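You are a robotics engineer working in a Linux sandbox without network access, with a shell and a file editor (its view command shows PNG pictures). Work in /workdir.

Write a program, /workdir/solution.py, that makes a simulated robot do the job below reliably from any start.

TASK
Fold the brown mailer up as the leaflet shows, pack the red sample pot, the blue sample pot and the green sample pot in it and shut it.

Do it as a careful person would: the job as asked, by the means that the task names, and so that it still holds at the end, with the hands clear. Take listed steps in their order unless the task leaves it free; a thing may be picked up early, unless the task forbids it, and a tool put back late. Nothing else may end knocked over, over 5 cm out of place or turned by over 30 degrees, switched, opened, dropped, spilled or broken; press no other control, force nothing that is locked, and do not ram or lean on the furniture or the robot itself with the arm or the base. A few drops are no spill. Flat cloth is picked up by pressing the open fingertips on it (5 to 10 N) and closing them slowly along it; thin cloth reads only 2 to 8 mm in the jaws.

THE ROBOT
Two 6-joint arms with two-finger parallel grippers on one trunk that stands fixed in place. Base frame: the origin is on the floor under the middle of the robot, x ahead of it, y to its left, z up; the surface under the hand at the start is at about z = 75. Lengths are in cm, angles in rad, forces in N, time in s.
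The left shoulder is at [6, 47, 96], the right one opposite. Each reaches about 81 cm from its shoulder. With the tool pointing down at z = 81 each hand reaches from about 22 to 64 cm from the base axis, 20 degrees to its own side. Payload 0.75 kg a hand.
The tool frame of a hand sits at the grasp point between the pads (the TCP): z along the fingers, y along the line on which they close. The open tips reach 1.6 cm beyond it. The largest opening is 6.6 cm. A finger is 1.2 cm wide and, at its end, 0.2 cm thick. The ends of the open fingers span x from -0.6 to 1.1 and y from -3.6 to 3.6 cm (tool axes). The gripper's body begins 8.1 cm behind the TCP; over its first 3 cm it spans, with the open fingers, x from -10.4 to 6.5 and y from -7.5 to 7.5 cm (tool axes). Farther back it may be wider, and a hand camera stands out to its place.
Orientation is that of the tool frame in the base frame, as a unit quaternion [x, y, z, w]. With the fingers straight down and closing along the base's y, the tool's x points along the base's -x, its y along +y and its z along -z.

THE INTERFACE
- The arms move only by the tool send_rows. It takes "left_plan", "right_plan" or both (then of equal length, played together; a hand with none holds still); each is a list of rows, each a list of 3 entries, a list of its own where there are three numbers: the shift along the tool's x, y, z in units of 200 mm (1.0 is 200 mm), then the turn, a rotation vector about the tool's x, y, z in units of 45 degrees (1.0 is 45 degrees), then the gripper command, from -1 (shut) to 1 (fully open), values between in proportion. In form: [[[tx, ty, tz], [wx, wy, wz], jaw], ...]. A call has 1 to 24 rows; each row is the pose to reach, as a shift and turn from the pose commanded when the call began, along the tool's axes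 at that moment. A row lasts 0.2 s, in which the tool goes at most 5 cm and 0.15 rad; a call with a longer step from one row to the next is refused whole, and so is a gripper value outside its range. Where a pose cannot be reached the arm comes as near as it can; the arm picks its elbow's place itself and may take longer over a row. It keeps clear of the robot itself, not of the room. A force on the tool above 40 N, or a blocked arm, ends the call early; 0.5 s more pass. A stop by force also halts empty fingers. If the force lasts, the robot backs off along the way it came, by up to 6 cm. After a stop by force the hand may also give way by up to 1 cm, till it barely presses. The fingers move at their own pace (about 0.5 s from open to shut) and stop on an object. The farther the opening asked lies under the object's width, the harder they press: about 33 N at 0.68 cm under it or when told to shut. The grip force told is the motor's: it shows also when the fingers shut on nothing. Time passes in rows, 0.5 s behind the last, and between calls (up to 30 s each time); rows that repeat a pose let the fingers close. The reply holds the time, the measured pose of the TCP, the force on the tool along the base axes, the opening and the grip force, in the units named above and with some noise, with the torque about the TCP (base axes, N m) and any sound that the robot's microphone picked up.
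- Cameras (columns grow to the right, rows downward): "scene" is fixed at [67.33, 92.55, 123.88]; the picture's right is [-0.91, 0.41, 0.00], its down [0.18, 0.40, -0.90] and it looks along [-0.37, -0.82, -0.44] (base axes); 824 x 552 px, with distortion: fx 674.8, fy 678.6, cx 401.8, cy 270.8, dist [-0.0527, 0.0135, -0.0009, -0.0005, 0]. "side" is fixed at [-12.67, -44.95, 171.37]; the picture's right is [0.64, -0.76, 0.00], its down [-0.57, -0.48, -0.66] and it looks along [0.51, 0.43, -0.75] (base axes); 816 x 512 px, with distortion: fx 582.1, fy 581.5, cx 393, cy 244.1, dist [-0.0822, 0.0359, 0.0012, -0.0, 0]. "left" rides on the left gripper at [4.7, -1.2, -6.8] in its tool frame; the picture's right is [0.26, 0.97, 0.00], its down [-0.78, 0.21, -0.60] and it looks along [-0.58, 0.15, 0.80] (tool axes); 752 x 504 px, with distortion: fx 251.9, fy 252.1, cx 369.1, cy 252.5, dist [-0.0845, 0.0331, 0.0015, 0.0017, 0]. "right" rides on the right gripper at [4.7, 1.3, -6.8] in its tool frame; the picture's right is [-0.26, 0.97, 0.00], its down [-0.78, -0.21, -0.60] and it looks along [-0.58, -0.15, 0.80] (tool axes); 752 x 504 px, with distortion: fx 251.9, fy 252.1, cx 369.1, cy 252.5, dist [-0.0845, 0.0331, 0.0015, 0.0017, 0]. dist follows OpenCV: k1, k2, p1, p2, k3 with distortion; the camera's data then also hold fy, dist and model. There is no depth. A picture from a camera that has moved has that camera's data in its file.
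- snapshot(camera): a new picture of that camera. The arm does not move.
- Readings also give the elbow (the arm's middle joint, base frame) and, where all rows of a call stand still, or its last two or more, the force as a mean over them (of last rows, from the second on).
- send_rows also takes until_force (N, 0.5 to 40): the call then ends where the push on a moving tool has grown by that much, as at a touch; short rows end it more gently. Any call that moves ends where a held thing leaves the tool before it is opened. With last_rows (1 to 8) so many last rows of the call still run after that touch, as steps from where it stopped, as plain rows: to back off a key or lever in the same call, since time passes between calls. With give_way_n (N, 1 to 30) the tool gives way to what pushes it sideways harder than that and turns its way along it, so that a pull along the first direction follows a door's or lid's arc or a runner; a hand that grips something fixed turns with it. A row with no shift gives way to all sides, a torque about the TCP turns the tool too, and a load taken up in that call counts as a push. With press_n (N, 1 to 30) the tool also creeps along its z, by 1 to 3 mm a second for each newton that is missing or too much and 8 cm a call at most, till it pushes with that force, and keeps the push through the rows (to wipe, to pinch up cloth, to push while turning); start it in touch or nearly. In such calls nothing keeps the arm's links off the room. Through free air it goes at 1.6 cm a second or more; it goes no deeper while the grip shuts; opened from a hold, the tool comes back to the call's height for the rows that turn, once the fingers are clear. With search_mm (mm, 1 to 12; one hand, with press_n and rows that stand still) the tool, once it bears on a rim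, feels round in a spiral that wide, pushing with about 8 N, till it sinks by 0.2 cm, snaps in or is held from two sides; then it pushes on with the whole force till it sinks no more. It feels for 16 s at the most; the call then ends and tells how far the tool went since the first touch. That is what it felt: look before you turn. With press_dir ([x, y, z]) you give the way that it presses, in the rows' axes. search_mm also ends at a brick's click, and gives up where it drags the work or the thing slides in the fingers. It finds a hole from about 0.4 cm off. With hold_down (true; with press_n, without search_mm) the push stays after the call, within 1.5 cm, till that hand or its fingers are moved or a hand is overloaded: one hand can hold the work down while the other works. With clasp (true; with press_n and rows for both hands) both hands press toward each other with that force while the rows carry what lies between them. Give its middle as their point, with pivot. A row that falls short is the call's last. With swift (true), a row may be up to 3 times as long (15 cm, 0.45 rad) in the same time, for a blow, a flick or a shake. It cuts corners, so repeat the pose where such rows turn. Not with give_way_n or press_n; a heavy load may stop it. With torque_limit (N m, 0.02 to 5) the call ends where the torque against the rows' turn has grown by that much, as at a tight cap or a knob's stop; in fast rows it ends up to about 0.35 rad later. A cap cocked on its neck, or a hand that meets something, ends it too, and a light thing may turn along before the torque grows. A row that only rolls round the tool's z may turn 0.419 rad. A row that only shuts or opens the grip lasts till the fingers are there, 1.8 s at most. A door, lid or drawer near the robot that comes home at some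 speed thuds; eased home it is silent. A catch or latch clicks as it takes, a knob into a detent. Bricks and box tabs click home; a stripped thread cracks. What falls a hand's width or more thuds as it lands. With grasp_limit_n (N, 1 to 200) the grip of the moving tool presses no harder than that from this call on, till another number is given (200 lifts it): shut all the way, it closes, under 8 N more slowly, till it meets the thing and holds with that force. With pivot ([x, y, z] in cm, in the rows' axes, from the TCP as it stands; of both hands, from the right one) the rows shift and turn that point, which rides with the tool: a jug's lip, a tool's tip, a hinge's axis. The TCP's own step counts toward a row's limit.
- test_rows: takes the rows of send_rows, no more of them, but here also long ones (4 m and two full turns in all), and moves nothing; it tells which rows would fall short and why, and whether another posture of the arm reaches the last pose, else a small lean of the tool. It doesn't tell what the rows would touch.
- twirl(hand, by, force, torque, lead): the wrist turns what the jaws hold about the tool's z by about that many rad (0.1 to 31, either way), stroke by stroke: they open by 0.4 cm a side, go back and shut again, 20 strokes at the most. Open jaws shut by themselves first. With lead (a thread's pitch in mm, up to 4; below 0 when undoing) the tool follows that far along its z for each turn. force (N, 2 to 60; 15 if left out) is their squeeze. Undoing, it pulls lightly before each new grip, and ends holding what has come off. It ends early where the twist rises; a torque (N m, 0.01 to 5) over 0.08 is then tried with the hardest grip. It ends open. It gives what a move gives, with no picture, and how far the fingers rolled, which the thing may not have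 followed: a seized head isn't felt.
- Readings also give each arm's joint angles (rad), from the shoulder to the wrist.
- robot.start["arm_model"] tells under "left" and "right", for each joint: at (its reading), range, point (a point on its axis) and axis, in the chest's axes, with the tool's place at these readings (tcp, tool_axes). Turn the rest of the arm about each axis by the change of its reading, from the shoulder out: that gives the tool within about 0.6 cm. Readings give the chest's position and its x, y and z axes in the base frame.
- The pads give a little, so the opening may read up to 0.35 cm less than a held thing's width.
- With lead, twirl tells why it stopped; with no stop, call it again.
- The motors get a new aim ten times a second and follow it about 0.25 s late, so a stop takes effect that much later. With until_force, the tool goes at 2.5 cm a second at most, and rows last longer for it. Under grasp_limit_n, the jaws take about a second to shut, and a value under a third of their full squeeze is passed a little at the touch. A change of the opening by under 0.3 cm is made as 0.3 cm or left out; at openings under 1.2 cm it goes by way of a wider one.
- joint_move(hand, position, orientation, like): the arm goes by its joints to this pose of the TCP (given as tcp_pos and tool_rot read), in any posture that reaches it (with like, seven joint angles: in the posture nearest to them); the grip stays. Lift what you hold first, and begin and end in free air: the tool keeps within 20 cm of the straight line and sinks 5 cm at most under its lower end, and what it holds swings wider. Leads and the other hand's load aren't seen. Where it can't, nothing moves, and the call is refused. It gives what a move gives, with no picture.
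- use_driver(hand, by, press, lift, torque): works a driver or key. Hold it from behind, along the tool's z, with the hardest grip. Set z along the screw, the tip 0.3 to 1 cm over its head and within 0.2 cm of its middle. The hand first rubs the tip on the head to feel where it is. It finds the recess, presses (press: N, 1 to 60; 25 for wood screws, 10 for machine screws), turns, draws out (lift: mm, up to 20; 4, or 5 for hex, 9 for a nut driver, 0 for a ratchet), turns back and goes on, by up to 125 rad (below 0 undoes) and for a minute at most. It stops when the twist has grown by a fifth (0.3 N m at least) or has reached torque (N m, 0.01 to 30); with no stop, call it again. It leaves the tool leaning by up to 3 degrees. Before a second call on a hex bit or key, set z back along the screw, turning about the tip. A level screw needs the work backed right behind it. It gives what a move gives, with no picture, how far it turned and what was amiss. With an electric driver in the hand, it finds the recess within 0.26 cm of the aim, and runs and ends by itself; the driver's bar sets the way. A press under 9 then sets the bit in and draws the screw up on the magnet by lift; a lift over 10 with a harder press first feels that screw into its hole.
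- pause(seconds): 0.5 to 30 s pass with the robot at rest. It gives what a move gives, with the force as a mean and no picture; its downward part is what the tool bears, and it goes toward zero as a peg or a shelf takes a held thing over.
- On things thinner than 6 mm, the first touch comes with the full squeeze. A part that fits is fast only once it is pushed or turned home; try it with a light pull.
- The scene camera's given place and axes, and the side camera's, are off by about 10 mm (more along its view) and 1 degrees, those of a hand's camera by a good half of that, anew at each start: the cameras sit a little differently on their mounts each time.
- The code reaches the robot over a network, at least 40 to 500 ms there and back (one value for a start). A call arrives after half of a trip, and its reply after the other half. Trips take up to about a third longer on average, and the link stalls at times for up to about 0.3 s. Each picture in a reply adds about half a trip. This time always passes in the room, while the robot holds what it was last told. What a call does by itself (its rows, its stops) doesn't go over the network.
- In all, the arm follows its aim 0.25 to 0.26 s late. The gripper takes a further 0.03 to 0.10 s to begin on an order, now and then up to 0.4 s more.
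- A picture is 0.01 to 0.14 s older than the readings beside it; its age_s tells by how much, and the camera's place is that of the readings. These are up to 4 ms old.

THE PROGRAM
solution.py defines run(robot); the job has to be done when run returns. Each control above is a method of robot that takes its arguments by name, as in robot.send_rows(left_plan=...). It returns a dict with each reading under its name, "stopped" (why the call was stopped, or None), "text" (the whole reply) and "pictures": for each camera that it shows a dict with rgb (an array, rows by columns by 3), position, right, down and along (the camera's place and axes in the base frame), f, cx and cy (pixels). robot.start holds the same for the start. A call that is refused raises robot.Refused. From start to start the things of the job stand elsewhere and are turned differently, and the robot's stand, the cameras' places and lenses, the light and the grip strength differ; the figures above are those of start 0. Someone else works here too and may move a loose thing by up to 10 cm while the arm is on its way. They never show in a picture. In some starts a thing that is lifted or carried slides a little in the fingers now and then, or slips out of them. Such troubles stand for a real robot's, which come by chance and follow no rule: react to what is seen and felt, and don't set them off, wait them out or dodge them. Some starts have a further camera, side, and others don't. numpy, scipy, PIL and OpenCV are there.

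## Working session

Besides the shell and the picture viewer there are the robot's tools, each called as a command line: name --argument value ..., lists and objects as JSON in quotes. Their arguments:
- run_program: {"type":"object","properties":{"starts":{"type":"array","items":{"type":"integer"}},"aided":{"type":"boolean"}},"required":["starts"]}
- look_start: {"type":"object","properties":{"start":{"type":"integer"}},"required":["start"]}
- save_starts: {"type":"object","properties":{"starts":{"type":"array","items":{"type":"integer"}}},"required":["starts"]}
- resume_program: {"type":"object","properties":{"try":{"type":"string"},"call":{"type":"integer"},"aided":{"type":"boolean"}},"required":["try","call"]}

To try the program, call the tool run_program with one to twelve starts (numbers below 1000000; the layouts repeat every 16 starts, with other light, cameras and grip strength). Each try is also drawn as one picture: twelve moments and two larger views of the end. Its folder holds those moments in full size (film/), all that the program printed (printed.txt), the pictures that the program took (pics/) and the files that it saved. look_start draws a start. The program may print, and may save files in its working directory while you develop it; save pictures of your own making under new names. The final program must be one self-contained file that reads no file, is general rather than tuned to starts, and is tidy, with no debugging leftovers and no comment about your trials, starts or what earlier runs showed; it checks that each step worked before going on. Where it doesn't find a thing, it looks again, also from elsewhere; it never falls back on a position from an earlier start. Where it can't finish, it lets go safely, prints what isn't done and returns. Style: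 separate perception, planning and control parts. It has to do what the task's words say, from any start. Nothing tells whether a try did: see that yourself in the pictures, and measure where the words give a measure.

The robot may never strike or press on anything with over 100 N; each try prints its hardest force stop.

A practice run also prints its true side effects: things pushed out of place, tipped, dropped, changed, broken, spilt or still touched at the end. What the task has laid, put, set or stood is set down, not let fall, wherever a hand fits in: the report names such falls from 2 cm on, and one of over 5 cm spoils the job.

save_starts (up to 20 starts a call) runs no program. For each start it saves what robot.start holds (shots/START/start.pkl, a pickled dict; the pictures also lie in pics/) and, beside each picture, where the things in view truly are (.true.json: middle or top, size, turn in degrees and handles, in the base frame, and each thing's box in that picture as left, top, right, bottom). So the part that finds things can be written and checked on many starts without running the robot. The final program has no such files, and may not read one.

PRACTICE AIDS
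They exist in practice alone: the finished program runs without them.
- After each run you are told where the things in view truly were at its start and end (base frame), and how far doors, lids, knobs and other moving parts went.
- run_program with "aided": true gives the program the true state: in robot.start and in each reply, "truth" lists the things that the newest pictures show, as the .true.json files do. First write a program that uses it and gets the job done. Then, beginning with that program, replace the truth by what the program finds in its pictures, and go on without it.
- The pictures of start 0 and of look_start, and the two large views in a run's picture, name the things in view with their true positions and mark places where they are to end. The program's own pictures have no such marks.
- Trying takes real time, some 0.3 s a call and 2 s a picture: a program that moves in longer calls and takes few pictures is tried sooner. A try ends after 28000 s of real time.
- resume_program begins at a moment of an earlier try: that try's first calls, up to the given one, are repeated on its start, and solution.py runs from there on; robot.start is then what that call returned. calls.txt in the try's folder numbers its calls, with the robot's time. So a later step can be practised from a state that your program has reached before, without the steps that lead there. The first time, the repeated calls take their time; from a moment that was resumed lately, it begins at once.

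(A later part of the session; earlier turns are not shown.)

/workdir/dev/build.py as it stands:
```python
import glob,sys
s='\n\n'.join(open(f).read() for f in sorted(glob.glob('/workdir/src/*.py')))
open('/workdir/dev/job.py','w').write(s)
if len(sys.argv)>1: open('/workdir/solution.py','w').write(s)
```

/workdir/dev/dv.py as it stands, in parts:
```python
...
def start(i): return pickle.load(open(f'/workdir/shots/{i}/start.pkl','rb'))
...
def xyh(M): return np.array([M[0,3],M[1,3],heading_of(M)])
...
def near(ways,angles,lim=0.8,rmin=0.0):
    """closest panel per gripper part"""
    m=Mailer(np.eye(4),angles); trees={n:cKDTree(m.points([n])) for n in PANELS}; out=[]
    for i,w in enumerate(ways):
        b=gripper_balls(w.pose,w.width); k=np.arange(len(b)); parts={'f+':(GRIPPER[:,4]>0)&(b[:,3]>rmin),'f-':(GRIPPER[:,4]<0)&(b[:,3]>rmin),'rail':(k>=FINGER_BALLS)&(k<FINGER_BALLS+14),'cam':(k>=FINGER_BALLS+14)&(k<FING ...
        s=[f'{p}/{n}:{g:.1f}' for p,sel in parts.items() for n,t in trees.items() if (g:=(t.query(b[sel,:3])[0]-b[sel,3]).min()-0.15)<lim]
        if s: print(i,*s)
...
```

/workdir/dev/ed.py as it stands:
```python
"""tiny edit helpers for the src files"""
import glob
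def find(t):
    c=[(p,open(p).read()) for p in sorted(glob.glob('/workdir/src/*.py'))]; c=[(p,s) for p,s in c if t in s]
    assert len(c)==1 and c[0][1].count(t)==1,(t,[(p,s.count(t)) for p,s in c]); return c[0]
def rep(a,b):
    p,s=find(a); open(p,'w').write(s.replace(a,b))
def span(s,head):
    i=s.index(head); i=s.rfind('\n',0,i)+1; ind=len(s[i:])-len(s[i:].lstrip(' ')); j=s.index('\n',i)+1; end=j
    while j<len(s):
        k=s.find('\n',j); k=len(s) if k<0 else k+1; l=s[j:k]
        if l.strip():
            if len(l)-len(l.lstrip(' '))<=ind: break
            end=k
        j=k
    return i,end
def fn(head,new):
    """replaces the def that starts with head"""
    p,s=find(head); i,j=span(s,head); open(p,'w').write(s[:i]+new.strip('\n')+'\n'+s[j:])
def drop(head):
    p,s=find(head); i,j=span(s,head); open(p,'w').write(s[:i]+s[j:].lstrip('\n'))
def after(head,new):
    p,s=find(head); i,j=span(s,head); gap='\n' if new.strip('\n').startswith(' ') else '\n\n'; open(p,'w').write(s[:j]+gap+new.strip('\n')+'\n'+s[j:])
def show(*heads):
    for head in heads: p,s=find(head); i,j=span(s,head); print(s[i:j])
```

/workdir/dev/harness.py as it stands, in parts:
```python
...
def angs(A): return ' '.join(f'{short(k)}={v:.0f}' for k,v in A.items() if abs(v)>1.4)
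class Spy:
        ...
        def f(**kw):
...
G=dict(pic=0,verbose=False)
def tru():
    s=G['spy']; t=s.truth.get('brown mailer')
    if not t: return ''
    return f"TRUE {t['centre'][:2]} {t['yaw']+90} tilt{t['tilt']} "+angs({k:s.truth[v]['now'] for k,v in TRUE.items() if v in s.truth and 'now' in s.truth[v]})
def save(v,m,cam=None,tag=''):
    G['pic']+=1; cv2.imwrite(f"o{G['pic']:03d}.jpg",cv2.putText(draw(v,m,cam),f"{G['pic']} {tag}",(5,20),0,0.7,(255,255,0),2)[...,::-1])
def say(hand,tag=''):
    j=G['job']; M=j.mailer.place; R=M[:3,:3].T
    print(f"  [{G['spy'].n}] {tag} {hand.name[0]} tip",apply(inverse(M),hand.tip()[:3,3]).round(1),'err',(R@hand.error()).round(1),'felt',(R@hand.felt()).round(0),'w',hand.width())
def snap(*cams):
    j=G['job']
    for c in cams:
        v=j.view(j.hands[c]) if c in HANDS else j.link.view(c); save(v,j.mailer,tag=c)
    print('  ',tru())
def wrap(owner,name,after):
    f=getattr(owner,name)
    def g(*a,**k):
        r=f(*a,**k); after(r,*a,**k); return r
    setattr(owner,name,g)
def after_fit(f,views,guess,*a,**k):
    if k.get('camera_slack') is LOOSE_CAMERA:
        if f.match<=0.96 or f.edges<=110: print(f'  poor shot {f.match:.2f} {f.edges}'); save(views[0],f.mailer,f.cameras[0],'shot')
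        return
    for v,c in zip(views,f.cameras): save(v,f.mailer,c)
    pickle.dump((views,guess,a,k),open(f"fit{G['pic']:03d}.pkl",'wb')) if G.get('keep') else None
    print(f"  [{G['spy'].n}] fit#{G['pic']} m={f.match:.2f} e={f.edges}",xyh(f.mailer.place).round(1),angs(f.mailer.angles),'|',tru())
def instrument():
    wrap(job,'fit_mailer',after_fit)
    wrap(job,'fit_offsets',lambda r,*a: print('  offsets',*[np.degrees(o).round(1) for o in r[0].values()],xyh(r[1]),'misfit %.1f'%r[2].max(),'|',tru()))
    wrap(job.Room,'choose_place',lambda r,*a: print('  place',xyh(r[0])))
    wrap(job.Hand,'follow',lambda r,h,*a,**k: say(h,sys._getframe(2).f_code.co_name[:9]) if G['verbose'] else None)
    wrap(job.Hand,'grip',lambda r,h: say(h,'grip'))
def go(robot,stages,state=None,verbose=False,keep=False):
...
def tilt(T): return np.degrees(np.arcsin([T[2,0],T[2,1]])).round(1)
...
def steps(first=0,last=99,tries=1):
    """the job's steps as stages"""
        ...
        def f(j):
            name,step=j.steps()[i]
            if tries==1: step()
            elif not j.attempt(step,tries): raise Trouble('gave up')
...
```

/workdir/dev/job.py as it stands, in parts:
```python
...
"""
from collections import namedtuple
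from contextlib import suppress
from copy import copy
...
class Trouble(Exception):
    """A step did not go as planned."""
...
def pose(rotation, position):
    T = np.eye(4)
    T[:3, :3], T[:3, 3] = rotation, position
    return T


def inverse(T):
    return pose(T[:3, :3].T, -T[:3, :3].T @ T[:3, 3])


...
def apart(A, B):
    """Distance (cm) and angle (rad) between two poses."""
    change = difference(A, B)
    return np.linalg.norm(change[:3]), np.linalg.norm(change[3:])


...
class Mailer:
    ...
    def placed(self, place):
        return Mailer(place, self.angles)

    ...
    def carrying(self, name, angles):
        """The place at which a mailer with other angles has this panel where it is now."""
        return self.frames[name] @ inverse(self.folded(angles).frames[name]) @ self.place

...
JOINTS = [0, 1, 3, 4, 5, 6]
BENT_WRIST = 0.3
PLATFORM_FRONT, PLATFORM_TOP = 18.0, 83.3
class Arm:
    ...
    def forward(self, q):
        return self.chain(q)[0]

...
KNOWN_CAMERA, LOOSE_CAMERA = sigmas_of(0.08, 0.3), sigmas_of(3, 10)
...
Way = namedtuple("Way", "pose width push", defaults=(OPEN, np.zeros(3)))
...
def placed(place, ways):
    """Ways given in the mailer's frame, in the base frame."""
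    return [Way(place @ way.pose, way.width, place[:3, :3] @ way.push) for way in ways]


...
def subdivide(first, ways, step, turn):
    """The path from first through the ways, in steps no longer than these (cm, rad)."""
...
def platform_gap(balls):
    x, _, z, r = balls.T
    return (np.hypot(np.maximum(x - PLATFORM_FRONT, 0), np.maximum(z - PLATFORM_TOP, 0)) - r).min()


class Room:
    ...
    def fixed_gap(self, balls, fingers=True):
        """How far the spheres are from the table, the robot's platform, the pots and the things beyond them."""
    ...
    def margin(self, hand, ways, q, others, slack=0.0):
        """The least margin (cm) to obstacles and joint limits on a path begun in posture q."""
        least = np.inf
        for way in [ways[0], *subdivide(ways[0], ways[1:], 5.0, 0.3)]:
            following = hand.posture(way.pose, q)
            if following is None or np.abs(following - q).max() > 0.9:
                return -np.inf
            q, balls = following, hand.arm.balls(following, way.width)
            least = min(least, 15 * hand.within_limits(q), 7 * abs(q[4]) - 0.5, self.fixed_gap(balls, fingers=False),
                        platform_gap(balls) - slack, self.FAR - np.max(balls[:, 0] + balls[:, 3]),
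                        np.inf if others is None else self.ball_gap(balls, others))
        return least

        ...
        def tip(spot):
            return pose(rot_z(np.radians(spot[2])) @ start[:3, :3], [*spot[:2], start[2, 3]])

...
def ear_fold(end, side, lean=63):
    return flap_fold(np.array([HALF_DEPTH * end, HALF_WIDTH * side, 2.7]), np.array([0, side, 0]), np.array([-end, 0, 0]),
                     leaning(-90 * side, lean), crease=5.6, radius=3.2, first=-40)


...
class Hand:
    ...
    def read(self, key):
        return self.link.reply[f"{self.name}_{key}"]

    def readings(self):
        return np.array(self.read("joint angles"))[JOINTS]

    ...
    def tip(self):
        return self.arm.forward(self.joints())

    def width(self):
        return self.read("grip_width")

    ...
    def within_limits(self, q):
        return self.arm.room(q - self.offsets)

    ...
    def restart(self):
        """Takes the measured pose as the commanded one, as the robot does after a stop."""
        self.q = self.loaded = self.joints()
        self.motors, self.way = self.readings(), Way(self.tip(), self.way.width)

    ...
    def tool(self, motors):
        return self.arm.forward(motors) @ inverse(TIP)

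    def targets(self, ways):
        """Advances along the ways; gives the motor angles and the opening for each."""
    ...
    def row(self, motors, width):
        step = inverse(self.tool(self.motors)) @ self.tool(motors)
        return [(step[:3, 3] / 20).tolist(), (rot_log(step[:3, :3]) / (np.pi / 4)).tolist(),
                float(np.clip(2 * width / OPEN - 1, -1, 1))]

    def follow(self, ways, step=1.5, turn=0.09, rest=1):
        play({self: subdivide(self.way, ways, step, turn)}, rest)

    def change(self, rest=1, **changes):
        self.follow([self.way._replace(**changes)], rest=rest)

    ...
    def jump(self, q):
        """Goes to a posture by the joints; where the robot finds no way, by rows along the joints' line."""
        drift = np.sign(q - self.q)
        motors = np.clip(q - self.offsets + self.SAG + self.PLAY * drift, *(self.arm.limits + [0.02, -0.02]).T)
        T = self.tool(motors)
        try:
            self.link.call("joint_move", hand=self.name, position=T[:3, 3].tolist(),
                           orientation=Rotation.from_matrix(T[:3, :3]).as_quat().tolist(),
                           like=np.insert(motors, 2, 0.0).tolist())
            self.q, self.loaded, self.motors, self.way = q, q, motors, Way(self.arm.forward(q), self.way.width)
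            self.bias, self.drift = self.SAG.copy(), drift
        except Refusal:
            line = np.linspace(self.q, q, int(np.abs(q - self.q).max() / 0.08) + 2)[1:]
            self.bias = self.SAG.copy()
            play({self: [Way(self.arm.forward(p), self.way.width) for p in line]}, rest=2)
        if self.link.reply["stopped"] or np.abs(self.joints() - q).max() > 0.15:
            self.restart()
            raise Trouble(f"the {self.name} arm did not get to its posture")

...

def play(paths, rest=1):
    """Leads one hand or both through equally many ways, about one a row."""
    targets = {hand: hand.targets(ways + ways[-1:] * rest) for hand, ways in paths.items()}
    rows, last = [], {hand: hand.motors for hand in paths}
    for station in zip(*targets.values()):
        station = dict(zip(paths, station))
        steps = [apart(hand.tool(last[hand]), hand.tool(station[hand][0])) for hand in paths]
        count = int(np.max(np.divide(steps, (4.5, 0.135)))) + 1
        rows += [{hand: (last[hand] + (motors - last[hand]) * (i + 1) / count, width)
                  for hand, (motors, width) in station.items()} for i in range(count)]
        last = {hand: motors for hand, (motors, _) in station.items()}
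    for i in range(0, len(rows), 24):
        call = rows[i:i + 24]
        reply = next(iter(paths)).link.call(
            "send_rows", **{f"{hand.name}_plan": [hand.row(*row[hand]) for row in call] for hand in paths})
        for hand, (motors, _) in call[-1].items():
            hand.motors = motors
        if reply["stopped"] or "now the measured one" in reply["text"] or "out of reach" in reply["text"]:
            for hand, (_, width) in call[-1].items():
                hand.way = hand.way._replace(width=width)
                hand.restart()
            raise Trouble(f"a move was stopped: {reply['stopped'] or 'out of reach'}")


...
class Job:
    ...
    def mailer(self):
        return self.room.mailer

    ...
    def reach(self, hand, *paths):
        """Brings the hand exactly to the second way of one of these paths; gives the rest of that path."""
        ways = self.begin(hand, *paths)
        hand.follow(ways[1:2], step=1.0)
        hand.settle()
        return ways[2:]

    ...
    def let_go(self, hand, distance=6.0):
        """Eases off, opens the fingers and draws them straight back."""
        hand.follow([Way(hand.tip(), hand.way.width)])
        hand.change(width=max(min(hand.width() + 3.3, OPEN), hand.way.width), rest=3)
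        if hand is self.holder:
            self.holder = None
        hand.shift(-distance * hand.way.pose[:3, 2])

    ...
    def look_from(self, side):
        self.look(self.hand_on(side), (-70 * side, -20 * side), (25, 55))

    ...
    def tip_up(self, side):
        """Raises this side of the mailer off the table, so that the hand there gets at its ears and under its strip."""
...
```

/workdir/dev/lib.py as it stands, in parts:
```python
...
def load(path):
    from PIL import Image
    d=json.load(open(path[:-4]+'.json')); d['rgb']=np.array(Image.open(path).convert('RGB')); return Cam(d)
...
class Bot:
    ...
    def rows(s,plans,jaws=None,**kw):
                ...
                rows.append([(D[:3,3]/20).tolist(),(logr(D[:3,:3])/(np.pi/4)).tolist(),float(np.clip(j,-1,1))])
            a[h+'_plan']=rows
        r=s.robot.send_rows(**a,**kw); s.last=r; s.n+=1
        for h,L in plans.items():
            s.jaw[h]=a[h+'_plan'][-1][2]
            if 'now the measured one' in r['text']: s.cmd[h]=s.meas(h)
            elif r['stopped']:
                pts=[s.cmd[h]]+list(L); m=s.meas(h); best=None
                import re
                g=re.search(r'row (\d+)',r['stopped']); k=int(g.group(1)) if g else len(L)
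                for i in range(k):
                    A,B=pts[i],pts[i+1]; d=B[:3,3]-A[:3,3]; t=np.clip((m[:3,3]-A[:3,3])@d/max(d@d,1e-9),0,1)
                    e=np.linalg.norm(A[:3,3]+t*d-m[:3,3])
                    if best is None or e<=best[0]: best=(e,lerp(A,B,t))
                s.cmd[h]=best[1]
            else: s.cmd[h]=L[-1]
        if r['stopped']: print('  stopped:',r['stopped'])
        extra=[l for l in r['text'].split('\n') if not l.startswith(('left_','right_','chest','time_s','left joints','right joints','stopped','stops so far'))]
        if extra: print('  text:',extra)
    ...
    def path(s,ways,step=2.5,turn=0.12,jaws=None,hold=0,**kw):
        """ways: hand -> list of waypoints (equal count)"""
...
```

```bash
cd /workdir && grep -vE "fit#" runs/046_start2/log.txt | head -30 | cut -c1-250; grep -E "fit#" runs/046_start2/log.txt | awk '{k=$1; if(k!=p) print; p=k}' | head -16 | cut -c1-220; sed -n 104,112p runs/046_start12/calls.txt | cut -c1-300
```

```text
  offsets [ 0.6  0.3 -0.2 -1.1 -2.4  2.5] [ 0.4  0.5 -0.2 -1.6 -1.8 -2.2] [34.62 26.59 -1.07] misfit 1.0 | TRUE [34.0, 26.7] -1.0 tilt0 
== step0 done: call 48 t=68 cpu=4
== step1 done: call 53 t=74 cpu=1
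  place [37.  29.5  0. ]
  [113] grip l tip [8.1 9.6 2. ] err [ 0.2  0.1 -0.1] felt [ 0.  0. -1.] w 0.18
== step2 done: call 133 t=250 cpu=3
  place [49.  20.5  4. ]
  [152] send_rows stopped in row 3 (left hand): the force on the tool passed its limit at 40 N (the readings are from after the stop); the commanded pose is now the measured one []
Trouble: a move was stopped: stopped in row 3 (left hand): the force on the tool passed its limit at 40 N (the readings are from after the stop); the commanded pose is now the measured one.
  place [49. 16.  4.]
  [208] grip l tip [-8.2 10.2  1.6] err [-0.  0.  0.] felt [-1.  1.  1.] w 0.18
== step3 done: call 227 t=440 cpu=6
  place [37.05 14.4  -7.  ]
  [235] grip l tip [-5.9  0.8  3.6] err [ 0.   0.  -0.1] felt [ 0. -1. -2.] w 0.18
   pinch 0.81 4.4
== step4 done: call 255 t=489 cpu=2
   pinch 0.51 32.0
== step5 done: call 269 t=514 cpu=0
== j.raise_strip(-1) done: call 289 t=559 cpu=1
== G["verbose"]=True done: call 290 t=560 cpu=0
  place [37.05 14.4  -7.  ]
  [291] carry l tip [-7.  -0.2  1.8] err [-0.4 -0.  -0.1] felt [-1.  1.  3.] w 0.18
  [292] change l tip [-7.2 -0.2  1.7] err [-0.1  0.   0. ] felt [-0.  0. -1.] w 0.18
  [293] shift l tip [-7.3 -0.2  1.1] err [ 0.1  0.  -0.2] felt [ 1. -1. -3.] w 0.18
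   hand rot err [ 0.6 -0.   0.3] fit tilt [0. 0.] z 75.0 w 0.18 31.8
   TRUE [35.6, 14.8] -6.0 tilt2 front=92 back=80 lbe=6 lfe=4 li=4 rbe=91 rfe=90 ro=13 rt=8 ri=6
  [295] let_go l tip [-6.8  0.7  3.9] err [0. 0. 0.] felt [ 0. -1. -2.] w 0.18
  [296] change l tip [-6.8  0.7  3.9] err [0. 0. 0.] felt [ 1. -1. -2.] w 3.48
  [297] shift l tip [-6.9  5.6  7.2] err [ 0.2  0.1 -0. ] felt [ 1. -1. -2.] w 3.48
  [301] reach l tip [-5.9  0.7  3.5] err [-0.   0.1 -0. ] felt [-0.  1.  2.] w 3.48
  [1] fit#1 m=1.00 e=322 [36.7 27.5  0.3]  | TRUE [34.0, 26.7] -1.0 tilt0 
  [66] fit#2 m=1.00 e=219 [36.7 29.5  0.6]  | TRUE [35.9, 29.5] 1.0 tilt0 
  [74] fit#3 m=0.99 e=216 [36.7 29.1  0.7]  | TRUE [35.9, 29.1] 1.0 tilt0 
  [89] fit#4 m=1.00 e=237 [37.  28.9 -1.4] lbe=35 | TRUE [36.4, 28.6] -1.0 tilt0 lbe=33
  [104] fit#7 m=1.00 e=227 [37.1 28.8 -1.3] lbe=68 | TRUE [36.4, 28.6] -1.0 tilt0 lbe=66
  [132] fit#10 m=0.99 e=252 [37.1 27.9 -1.1] back=88 lbe=7 rbe=-13 | TRUE [36.2, 28.0] -1.0 tilt0 back=87 lbe=7 rbe=-17
  [149] fit#17 m=1.00 e=186 [45.7 20.1 -7.9] back=84 lbe=7 rbe=-13 | TRUE [45.1, 20.2] -8.0 tilt0 back=83 lbe=6 rbe=-17
  [159] fit#18 m=0.99 e=182 [45.8 20.4 -7.8] back=83 lbe=7 rbe=-13 | TRUE [45.1, 20.2] -8.0 tilt0 back=81 lbe=6 rbe=-17
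  [177] fit#19 m=0.99 e=200 [49.1 15.9  2.8] back=75 lbe=7 rbe=-13 | TRUE [48.4, 15.9] 3.0 tilt0 back=75 lbe=6 rbe=-17
  [185] fit#20 m=0.98 e=175 [48.8 15.6  3.5] back=75 lbe=7 rbe=-13 | TRUE [48.2, 15.7] 4.0 tilt0 back=75 lbe=6 rbe=-17
  [200] fit#21 m=0.98 e=174 [48.7 15.1  3.9] back=75 lbe=7 lfe=50 rbe=-13 | TRUE [48.0, 15.2] 4.0 tilt0 back=75 lbe=6 lfe=47 rbe=-17
  [226] fit#24 m=0.99 e=253 [48.1 14.2  4.4] front=91 back=73 lbe=7 lfe=6 rbe=-13 rfe=-18 | TRUE [47.6, 14.4] 5.0 tilt0 front=89 back=74 lbe=6 lfe=6 rbe=-17 rfe=-17
  [242] fit#31 m=0.99 e=249 [37.2 14.5 -6.4] front=91 back=75 lbe=7 lfe=6 lt=10 li=3 rbe=-13 rfe=-18 | TRUE [36.7, 14.5] -6.0 tilt12 front=90 back=74 lbe=6 lfe=6 lo=2 lt=5 li=4 rbe=-17 rfe=-17
  [288] fit#32 m=0.90 e=80 [37.4 14.8 -8. ] front=91 back=74 lbe=7 lfe=6 lt=10 li=3 rbe=90 rfe=90 ro=48 rt=21 ri=3 | TRUE [36.9, 15.6] -6.0 tilt6 front=84 back=80 lbe=6 lfe=4 li=4 rbe=91 rfe=90 ro=11 rt=8 ri=6
  [310] fit#40 m=0.98 e=201 [37.  14.9 -6.8] front=92 back=83 lid=-4 tuck=3 lbe=5 lfe=6 lw=-3 lt=10 li=3 rbe=91 rfe=90 rw=4 | TRUE [36.6, 14.9] -7.0 tilt17 front=89 back=80 lbe=6 lfe=4 lo=2 lt=8 rbe=91 rfe=90 rt=3
  [315] fit#41 m=0.99 e=228 [37.2 14.3 -7.1] front=92 back=84 lid=-4 tuck=3 lbe=5 lfe=6 lw=-3 lt=10 li=3 rbe=91 rfe=90 rw=4 | TRUE [36.6, 14.4] -7.0 tilt13 front=89 back=80 lbe=6 lfe=4 lo=2 lt=6 rbe=91 rfe=90 rt=3
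104 219.7 s pause
105 225.3 s joint_move
106 227.5 s joint_move
107 228.9 s joint_move
108 230.2 s send_rows
109 231.4 s send_rows
110 232.6 s send_rows
111 234.2 s send_rows
112 235.9 s send_rows
```

View /workdir/runs/046_start2/film.png

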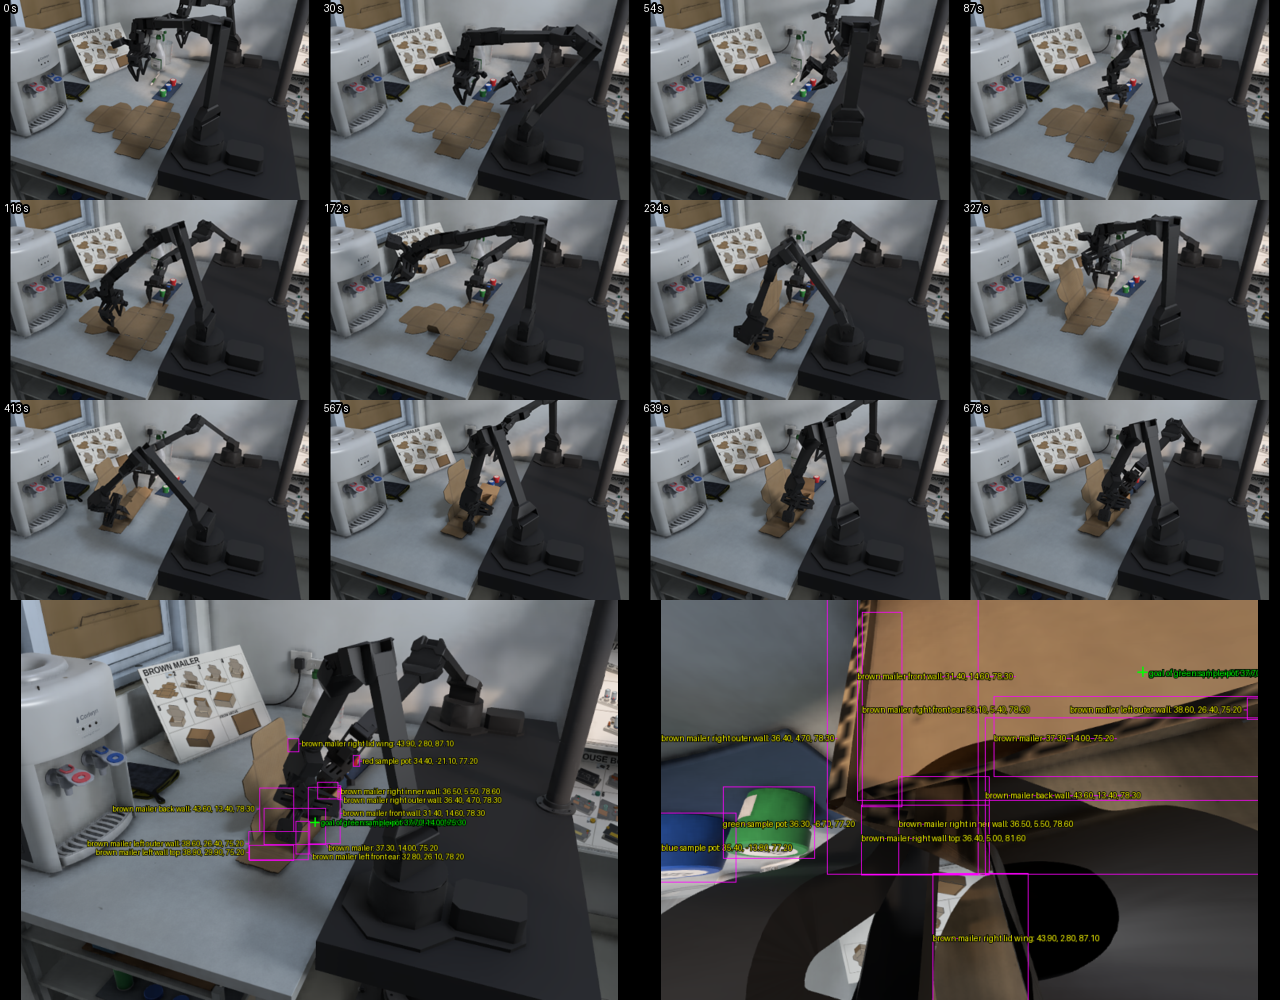

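```bash
cd /workdir && python3 - <<'E'
import cv2,numpy as np
a=[cv2.imread(f'runs/046_start{i}/film.png')[600:] for i in (9,3)]
cv2.imwrite('tmp/m.png',np.vstack(a))
E
ls runs/046_start9 runs/046_start9/film | head -80 | tr '\n' ' '; tail -12 runs/046_start9/calls.txt
```

```text
runs/046_start9: calls.txt fail.pkl film film.png fit001.pkl fit002.pkl fit003.pkl fit004.pkl fit005.pkl fit006.pkl fit007.pkl fit008.pkl fit009.pkl fit010.pkl fit011.pkl fit012.pkl fit013.pkl fit014.pkl fit015.pkl fit016.pkl fit017.pkl fit018.pkl fit019.pkl fit020.pkl fit021.pkl fit022.pkl fit023.pkl fit024.pkl fit025.pkl fit026.pkl fit027.pkl log.txt o001.jpg o002.jpg o003.jpg o004.jpg o005.jpg o006.jpg o007.jpg o008.jpg o009.jpg o010.jpg o011.jpg o012.jpg o013.jpg o014.jpg o015.jpg o016.jpg o017.jpg o018.jpg o019.jpg o020.jpg o021.jpg o022.jpg o023.jpg o024.jpg o025.jpg o026.jpg o027.jpg o028.jpg pics printed.txt s117.pkl s200.pkl s46.pkl s51.pkl solution.py  runs/046_start9/film: 00_0s.png 01_18s.png 02_43s.png 03_69s.png 04_92s.png 05_118s.png 06_143s.png 07_203s.png 08_254s.png 09_314s.png 215 436.1 s pause
216 436.4 s snapshot
217 438.1 s send_rows
218 440.0 s joint_move
219 441.7 s joint_move
220 443.6 s send_rows
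221 444.9 s send_rows
222 446.1 s send_rows
223 451.7 s send_rows
224 453.8 s send_rows
225 455.5 s send_rows
226 455.7 s snapshot
```

View /workdir/tmp/m.png

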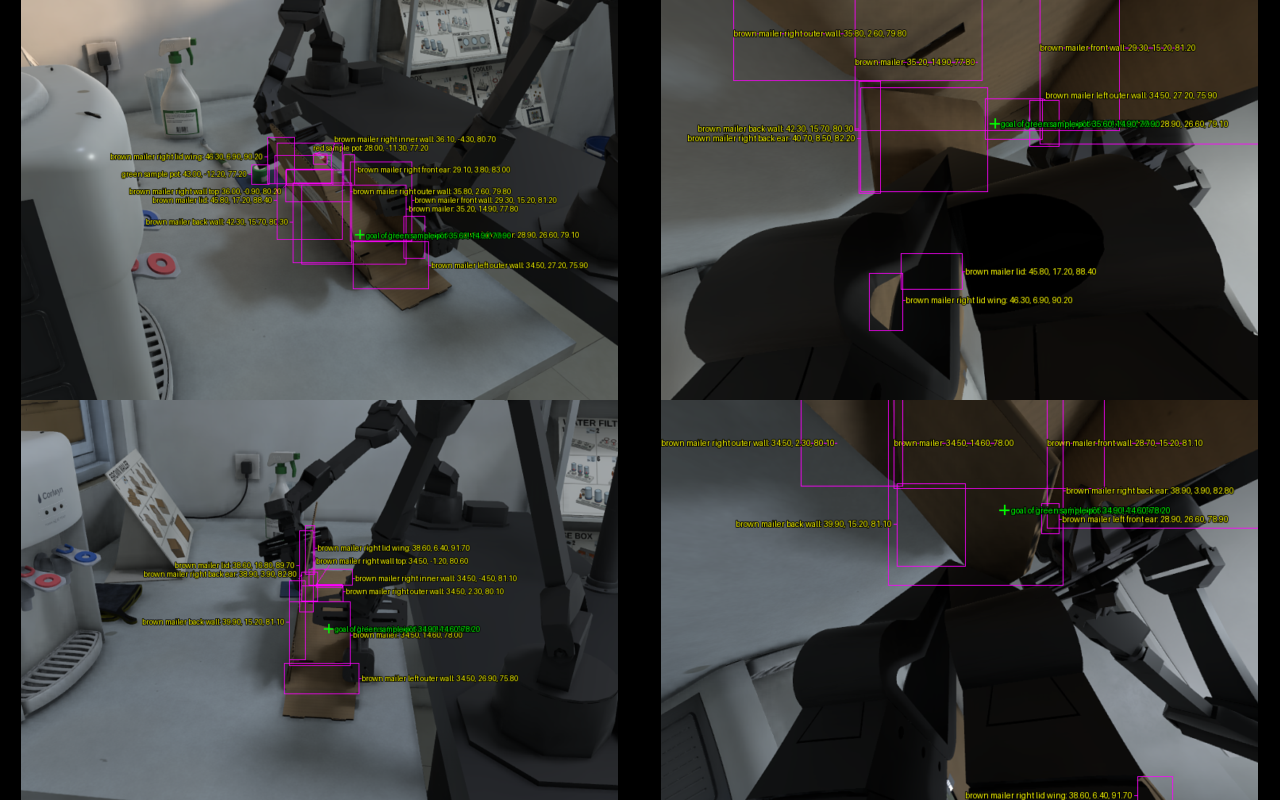

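```bash
cd /workdir && cat > tmp/p8.py <<'E'
import sys; sys.path.insert(0,'/workdir/dev')
from dv import *
for i in (9,3):
    j,n,T=pickle.load(open(f'runs/046_start{i}/fail.pkl','rb')); m=j.mailer; U=m.carrying('back',{'back':90})
    for nm,P in (('way',j.right.way.pose),('tip',j.right.tip())):
        L=inverse(U)@P; print(i,nm,L[:3,3],L[:3,2],np.degrees(np.arccos(-L[2,2])).round(1),j.right.width(),j.right.read('grip_force'))
    print([(k,v['centre'],v.get('now')) for k,v in T.items() if k in('back wall','right back ear')])
A={'back':90,'front':90}
for lean in (52,58,63,68,72):
    print(lean); near(ear_fold(1,-1,lean)[-5:],A|{'right back ear':130},0.8,0.5)
for w in ear_fold(1,-1): print(w.pose[:3,3],round(w.width,2),w.push)
E
python3 tmp/p8.py
```

```text
9 way [ 4.92 -6.55  2.7 ] [ 0.    0.89 -0.45] 63.0 0.0 25.3
9 tip [ 4.55 -6.4   2.75] [-0.01  0.89 -0.46] 62.9 0.0 25.3
[('back wall', [42.2, 15.7, 80.4], 70.0), ('right back ear', [40.7, 8.5, 82.2], 130.4)]
3 way [ 4.92 -6.55  2.7 ] [-0.    0.89 -0.45] 63.0 0.0 25.7
3 tip [ 4.86 -6.66  3.46] [ 0.    0.9  -0.44] 63.6 0.0 25.7
[('back wall', [39.9, 15.2, 81.1], 99.1), ('right back ear', [38.8, 3.9, 82.8], 25.2)]
52
1 dum/right wing:0.5
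2 f-/back:0.7 f-/right wing:0.6 rail/right wing:0.4 dum/right wing:0.2
3 f-/back:0.2 f-/lid:0.7 f-/right back ear:0.5 f-/right wing:0.2 rail/right wing:-0.3 dum/right wing:-0.1
4 f+/right back ear:0.5 f-/back:0.0 f-/lid:0.3 f-/right back ear:0.2 f-/right wing:0.0 rail/right wing:-0.6 dum/right wing:-0.3 wr/right wing:0.6
58
2 dum/right wing:0.5
3 f-/back:0.3 f-/right back ear:0.5 f-/right wing:0.4 rail/right wing:0.8 dum/right wing:-0.1
4 f+/right back ear:0.8 f-/back:0.0 f-/lid:0.6 f-/right back ear:0.3 f-/right wing:0.1 rail/right wing:0.3 dum/right wing:-0.5
63
3 f-/back:0.4 f-/right back ear:0.5 f-/right wing:0.7 dum/right wing:0.4
4 f-/back:0.0 f-/right back ear:0.3 f-/right wing:0.3 dum/right wing:-0.1
68
0 cam/right inner:0.1
1 cam/right inner:0.1
2 cam/right inner:0.1
3 f-/back:0.5 f-/right back ear:0.6 cam/right top:0.7 cam/right inner:0.1
4 f-/back:0.0 f-/right back ear:0.3 f-/right wing:0.7 cam/right outer:0.7 cam/right top:0.4 cam/right inner:0.1 dum/right wing:0.7
72
0 cam/right inner:-0.6
1 cam/right inner:-0.6
2 cam/right top:0.6 cam/right inner:-0.6
3 f-/back:0.6 f-/right back ear:0.7 cam/right outer:0.5 cam/right top:0.0 cam/right inner:-0.6
4 f-/back:0.1 f-/right back ear:0.3 cam/right outer:0.1 cam/right top:-0.3 cam/right inner:-0.6
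[  9.01 -15.91   4.97] 1.4 [0. 0. 0.]
[  9.01 -11.45   2.7 ] 1.4 [-0. -0.  0.]
[  8.3 -11.9   2.7] 1.4 [-0. -0.  0.]
[  7.51 -12.15   2.7 ] 1.4 [-0. -0.  0.]
[  6.67 -12.19   2.7 ] 1.4 [-0.33  0.03  0.  ]
[  6.03 -12.01   2.7 ] 1.74 [-0.96  0.35  0.  ]
[  5.66 -11.62   2.7 ] 2.49 [-1.17  0.82  0.  ]
[  5.35 -11.06   2.7 ] 3.1 [-1.17  1.4   0.  ]
[  5.12 -10.35   2.7 ] 3.55 [-0.94  2.02  0.  ]
[ 4.93 -9.56  2.7 ] 3.94 [-0.46  2.59  0.  ]
[ 4.81 -8.72  2.7 ] 4.18 [0.   3.03 0.  ]
[ 4.7  -7.91  2.7 ] 4.01 [0.   3.23 0.  ]
[ 4.74 -7.16  2.7 ] 3.32 [0.   3.15 0.  ]
[ 4.92 -6.55  2.7 ] 2.56 [0.   2.73 0.  ]
```

```bash
cd /workdir && cat > tmp/e1.py <<'E'
import sys; sys.path.insert(0,'/workdir/dev')
from ed import *
p,s=find('def play(paths'); open(p,'w').write(s[:s.index('\n\ndef play(paths')])
fn('def follow(self, ways','''
    def play(self, ways):
        """Goes through the ways, about one a row, and goes on where a flap springs out of the fingers."""
        rows, last = [], self.motors
        for motors, width in self.targets(ways):
            count = int(np.max(np.divide(apart(self.tool(last), self.tool(motors)), (4.0, 0.12)))) + 1
            rows += [(last + (motors - last) * (i + 1) / count, width) for i in range(count)]
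            last = motors
        while rows:
            call = rows[:24]
            reply = self.link.call("send_rows", **{f"{self.name}_plan": [self.row(*row) for row in call]})
            if sprung := re.search(r"row (\\d+).*left the tool", reply["stopped"] or ""):
                self.motors, rows = self.readings(), rows[int(sprung[1]):] or rows[-1:]
            elif reply["stopped"] or "now the measured one" in reply["text"] or "out of reach" in reply["text"]:
                self.way = self.way._replace(width=call[-1][1])
                self.restart()
                raise Trouble(f"a move was stopped: {reply['stopped'] or 'out of reach'}")
            else:
                self.motors, rows = call[-1][0], rows[24:]

    def follow(self, ways, step=1.5, turn=0.09, rest=1):
        self.play(subdivide(self.way, ways, step, turn) + ways[-1:] * rest)
''')
rep('play({self: [Way(self.arm.forward(p), self.way.width) for p in line]}, rest=2)','self.play([Way(self.arm.forward(p), self.way.width) for p in (*line, q, q)])')
rep('from collections import namedtuple\n','import re\nfrom collections import namedtuple\n')
rep('least = min(least, 15 * hand.within_limits(q), 7 * abs(q[4]) - 0.5, self.fixed_gap(balls, fingers=False),\n                        platform_gap(balls) - slack,','least = min(least, 15 * hand.within_limits(q), 7 * abs(q[4]) - 0.5, 5 * (q[2] - BENT_ELBOW),\n                        self.fixed_gap(balls, fingers=False), platform_gap(balls) - slack,')
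rep('BENT_WRIST = 0.3','BENT_ELBOW, BENT_WRIST = 0.75, 0.3')
E
python3 tmp/e1.py && python3 dev/build.py && python3 - <<'E'
s=open('/workdir/dev/harness.py').read()
s=s.replace('''    if k.get('camera_slack') is LOOSE_CAMERA:''','''    if sys._getframe(2).f_code.co_name not in ('find_blank','mailer_stays','locate_camera') and not G.get('allfits'): return
    if k.get('camera_slack') is LOOSE_CAMERA:''')
s=s.replace('''    wrap(job,'fit_mailer',after_fit)
''','''    wrap(job,'fit_mailer',after_fit)
    wrap(job,'recognise',after_look)
''')
s=s.replace('''def instrument():''','''def after_look(f,view,*a):
    save(view,f.mailer,f.cameras[0]); pickle.dump((view,a),open(f"look{G['pic']:03d}.pkl",'wb')) if G.get('keep') else None
    print(f"  [{G['spy'].n}] look#{G['pic']} m={f.match:.2f} e={f.edges}",xyh(f.mailer.place).round(1),'tilt',tilt(f.mailer.place),angs(f.mailer.angles),'|',tru())
def instrument():''')
s+='''def watch(hand,ways,cams,every=2,**k):
    """follows a path in pieces, with pictures"""
    for i in range(0,len(ways),every): hand.follow(ways[i:i+every],**k); say(hand,f'w{i}'); snap(*cams)
'''
open('/workdir/dev/harness.py','w').write(s)
E
cat > solution.py <<'E'
import sys; sys.path.insert(0,'/workdir/dev')
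from harness import *
def ear(j):
    R=j.right; j.tip_up(-1); U=j.mailer.carrying('back',{'back':90}); ways=j.reach(R,placed(U,ear_fold(1,-1,63))); snap('right','left')
    watch(R,ways,('right','left'),2,step=0.4)
    R.follow([Way(ways[-1].pose,0.0)],rest=6); say(R,'pinch'); snap('right','left','scene')
def run(robot):
    if robot.start['time_s']<500: go(robot,[ear],state='/workdir/runs/046_start3/s195.pkl',keep=True)
    else: go(robot,['R.change(width=0.0,rest=4); j.let_go(R); j.look_from(-1)']+steps(6,6)+['G["verbose"]=True']+steps(7),state='/workdir/runs/046_start2/fail.pkl',keep=True)
E
```

```text
(no output)
```

resume_program --try "046_start3" --call 195 --aided true

```text
start 3: the program ran to its end; ended at 454 s after 43 calls; force stops 0; side effects: mailer front is still touched; mailer back is still touched; picture: runs/047_start3/film.png
truly, at the start (base frame, cm): brown mailer middle [41.7, 22.1, 75.1], turned -90.0 degrees; red sample pot middle [27.2, -13.0, 77.2], turned -84.0 degrees; brown mailer inside top [42.1, 22.1, 75.3], turned -90.0 degrees; blue sample pot middle [34.6, -12.2, 77.2], turned -84.0 degrees; green sample pot middle [42.1, -11.4, 77.2], turned -84.0 degrees; sample board middle [34.6, -12.2, 75.2], turned -84.0 degrees; brown mailer front wall middle [32.7, 22.1, 75.1], turned to 0.0 degrees (shut 90.0, open 0.0); brown mailer left front ear middle [32.7, 33.7, 75.1], turned to -0.0 degrees (shut 90.0, open 0.0); brown mailer right inner wall middle [41.7, 2.7, 75.1], turned to 0.0 degrees (shut 90.0, open 0.0); brown mailer right front ear middle [32.8, 10.4, 75.1], turned to -0.0 degrees (shut 90.0, open 0.0); brown mailer left outer wall middle [41.6, 34.6, 75.1], turned to -0.0 degrees (shut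 90.0, open 0.0); brown mailer right outer wall middle [41.7, 9.6, 75.1], turned to -0.0 degrees (shut 90.0, open 0.0); brown mailer right wall top middle [41.7, 6.1, 75.1], turned to 0.0 degrees (shut 90.0, open 0.0); brown mailer back wall middle [50.7, 22.1, 75.1], turned to -0.0 degrees (shut 90.0, open 0.0); brown mailer left wall top middle [41.6, 38.1, 75.1], turned to 0.0 degrees (shut 90.0, open 0.0); old toothbrush middle [48.0, -31.0, 75.8], turned -86.0 degrees
truly, at the end (base frame, cm): brown mailer middle [34.5, 14.8, 78.3], turned -89.0 degrees; red sample pot middle [27.2, -13.0, 77.2], turned -84.0 degrees; brown mailer inside top [34.9, 14.8, 78.5], turned -89.0 degrees; blue sample pot middle [34.6, -12.2, 77.2], turned -84.0 degrees; green sample pot middle [42.1, -11.4, 77.2], turned -84.0 degrees; brown mailer front wall middle [28.7, 15.2, 81.0], turned to 94.8 degrees (shut 90.0, open 0.0); brown mailer right back ear middle [38.6, 4.2, 83.2], turned to 28.2 degrees (shut 90.0, open 0.0); brown mailer back wall middle [39.7, 15.4, 81.7], turned to 99.9 degrees (shut 90.0, open 0.0); brown mailer right lid wing middle [37.7, 6.5, 92.1], turned to 0.0 degrees (shut 90.0, open 0.0); brown mailer right outer wall middle [34.7, 2.4, 80.3], turned to -3.3 degrees (shut 90.0, open 0.0); brown mailer left front ear middle [28.8, 26.6, 78.9], turned to 4.9 degrees (shut 90.0, open 0.0); brown mailer right wall top middle [34.7, -1.0, 80.7], turned to -0.1 degrees (shut 90.0, open 0.0); brown mailer lid middle [37.6, 16.9, 90.2], turned to -0.5 degrees (shut 90.0, open 0.0); brown mailer left outer wall middle [34.4, 27.1, 76.2], turned to 1.2 degrees (shut 90.0, open 0.0); brown mailer right front ear middle [28.1, 3.8, 82.9], turned to -16.9 degrees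 (shut 90.0, open 0.0); brown mailer right inner wall middle [34.8, -4.4, 81.1], turned to 0.2 degrees (shut 90.0, open 0.0)
truly, parts that move: brown mailer front wall turns from 90 (shut) to 0 (open) degrees: 0 at the start, 0 to 102.5 on the way, 94.8 at the end; brown mailer left front ear turns from 90 (shut) to 0 (open) degrees: -0 at the start, -30.5 to 102.1 on the way, 4.9 at the end; brown mailer right inner wall turns from 90 (shut) to 0 (open) degrees: 0 at the start, -0.4 to 4.3 on the way, 0.2 at the end; brown mailer right front ear turns from 90 (shut) to 0 (open) degrees: -0 at the start, -33.4 to 1.2 on the way, -16.9 at the end; brown mailer left outer wall turns from 90 (shut) to 0 (open) degrees: -0 at the start, -0 to 3 on the way, 1.2 at the end; brown mailer right outer wall turns from 90 (shut) to 0 (open) degrees: -0 at the start, -10.6 to 1.2 on the way, -3.3 at the end; brown mailer right wall top turns from 90 (shut) to 0 (open) degrees: 0 at the start, -1 to 2.5 on the way, -0.1 at the end; brown mailer back wall turns from 90 (shut) to 0 (open) degrees: -0 at the start, -0.1 to 101.5 on the way, 99.9 at the end
```

resume_program --try "046_start2" --call 357 --aided true

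```text
start 2: the program ran to its end; ended at 747 s after 45 calls; force stops 1, the hardest at 40 N; side effects: samples board was pushed out of place; mailer front is still touched; picture: runs/048_start2/film.png
truly, at the start (base frame, cm): brown mailer middle [34.0, 26.7, 75.1], turned -91.0 degrees; red sample pot middle [35.1, -16.3, 77.2], turned -5.0 degrees; brown mailer inside top [34.4, 26.7, 75.3], turned -91.0 degrees; blue sample pot middle [35.7, -8.8, 77.2], turned -5.0 degrees; green sample pot middle [36.3, -1.3, 77.2], turned -5.0 degrees; brown mailer back wall middle [43.1, 26.6, 75.1], turned to -0.0 degrees (shut 90.0, open 0.0); brown mailer left outer wall middle [34.2, 39.2, 75.1], turned to -0.0 degrees (shut 90.0, open 0.0); brown mailer left back ear middle [43.1, 38.2, 75.1], turned to 0.0 degrees (shut 90.0, open 0.0); brown mailer front wall middle [25.0, 26.8, 75.1], turned to 0.0 degrees (shut 90.0, open 0.0); brown mailer left wall top middle [34.2, 42.7, 75.1], turned to 0.0 degrees (shut 90.0, open 0.0); brown mailer left front ear middle [25.2, 38.4, 75.1], turned to -0.0 degrees (shut 90.0, open 0.0); brown mailer lid middle [51.9, 26.5, 75.1], turned to -0.0 degrees (shut 90.0, open 0.0); brown mailer left inner wall middle [34.2, 46.1, 75.1], turned to 0.0 degrees (shut 90.0, open 0.0); brown mailer right outer wall middle [33.8, 14.2, 75.1], turned to -0.0 degrees (shut 90.0, open 0.0); sample board middle [35.7, -8.8, 75.2], turned -5.0 degrees; brown mailer right back ear middle [42.8, 15.0, 75.1], turned to 0.0 degrees (shut 90.0, open 0.0)
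truly, at the end (base frame, cm): brown mailer middle [35.9, 12.4, 75.1], turned -80.0 degrees; red sample pot middle [34.4, -21.1, 77.2], turned -8.0 degrees; brown mailer inside top [36.3, 12.5, 75.3], turned -80.0 degrees; blue sample pot middle [35.4, -13.8, 77.2], turned -8.0 degrees; green sample pot middle [36.3, -6.7, 77.2], turned -8.0 degrees; brown mailer front wall middle [30.0, 11.4, 78.3], turned to 89.9 degrees (shut 90.0, open 0.0); brown mailer left front ear middle [28.2, 22.8, 78.2], turned to 3.7 degrees (shut 90.0, open 0.0); brown mailer left outer wall middle [33.7, 24.7, 75.2], turned to 0.5 degrees (shut 90.0, open 0.0); brown mailer back wall middle [41.7, 13.4, 78.3], turned to 88.9 degrees (shut 90.0, open 0.0); brown mailer left wall top middle [33.1, 28.1, 75.2], turned to 1.1 degrees (shut 90.0, open 0.0); brown mailer left back ear middle [39.5, 24.8, 78.2], turned to 5.5 degrees (shut 90.0, open 0.0); brown mailer right front ear middle [34.2, 2.8, 78.2], turned to 87.2 degrees (shut 90.0, open 0.0); brown mailer lid middle [41.9, 13.5, 87.2], turned to -0.2 degrees (shut 90.0, open 0.0); brown mailer left lid wing middle [40.1, 23.8, 87.3], turned to 0.4 degrees (shut 90.0, open 0.0); brown mailer right inner wall middle [37.7, 2.0, 82.3], turned to 62.1 degrees (shut 90.0, open 0.0); brown mailer right back ear middle [40.7, 4.0, 78.2], turned to 86.8 degrees (shut 90.0, open 0.0)
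truly, parts that move: brown mailer back wall turns from 90 (shut) to 0 (open) degrees: -0 at the start, -0.3 to 149.4 on the way, 88.9 at the end; brown mailer left outer wall turns from 90 (shut) to 0 (open) degrees: -0 at the start, -0.4 to 3 on the way, 0.5 at the end; brown mailer left back ear turns from 90 (shut) to 0 (open) degrees: 0 at the start, -33.1 to 114 on the way, 5.5 at the end; brown mailer front wall turns from 90 (shut) to 0 (open) degrees: 0 at the start, 0 to 149.6 on the way, 89.9 at the end; brown mailer left wall top turns from 90 (shut) to 0 (open) degrees: 0 at the start, 0 to 8.1 on the way, 1.1 at the end; brown mailer left front ear turns from 90 (shut) to 0 (open) degrees: -0 at the start, -31.3 to 103.5 on the way, 3.7 at the end; brown mailer lid turns from 90 (shut) to 0 (open) degrees: -0 at the start, -1.4 to 2.1 on the way, -0.2 at the end; brown mailer left inner wall turns from 90 (shut) to 0 (open) degrees: 0 at the start, -0.7 to 4.5 on the way, 1.2 at the end
```

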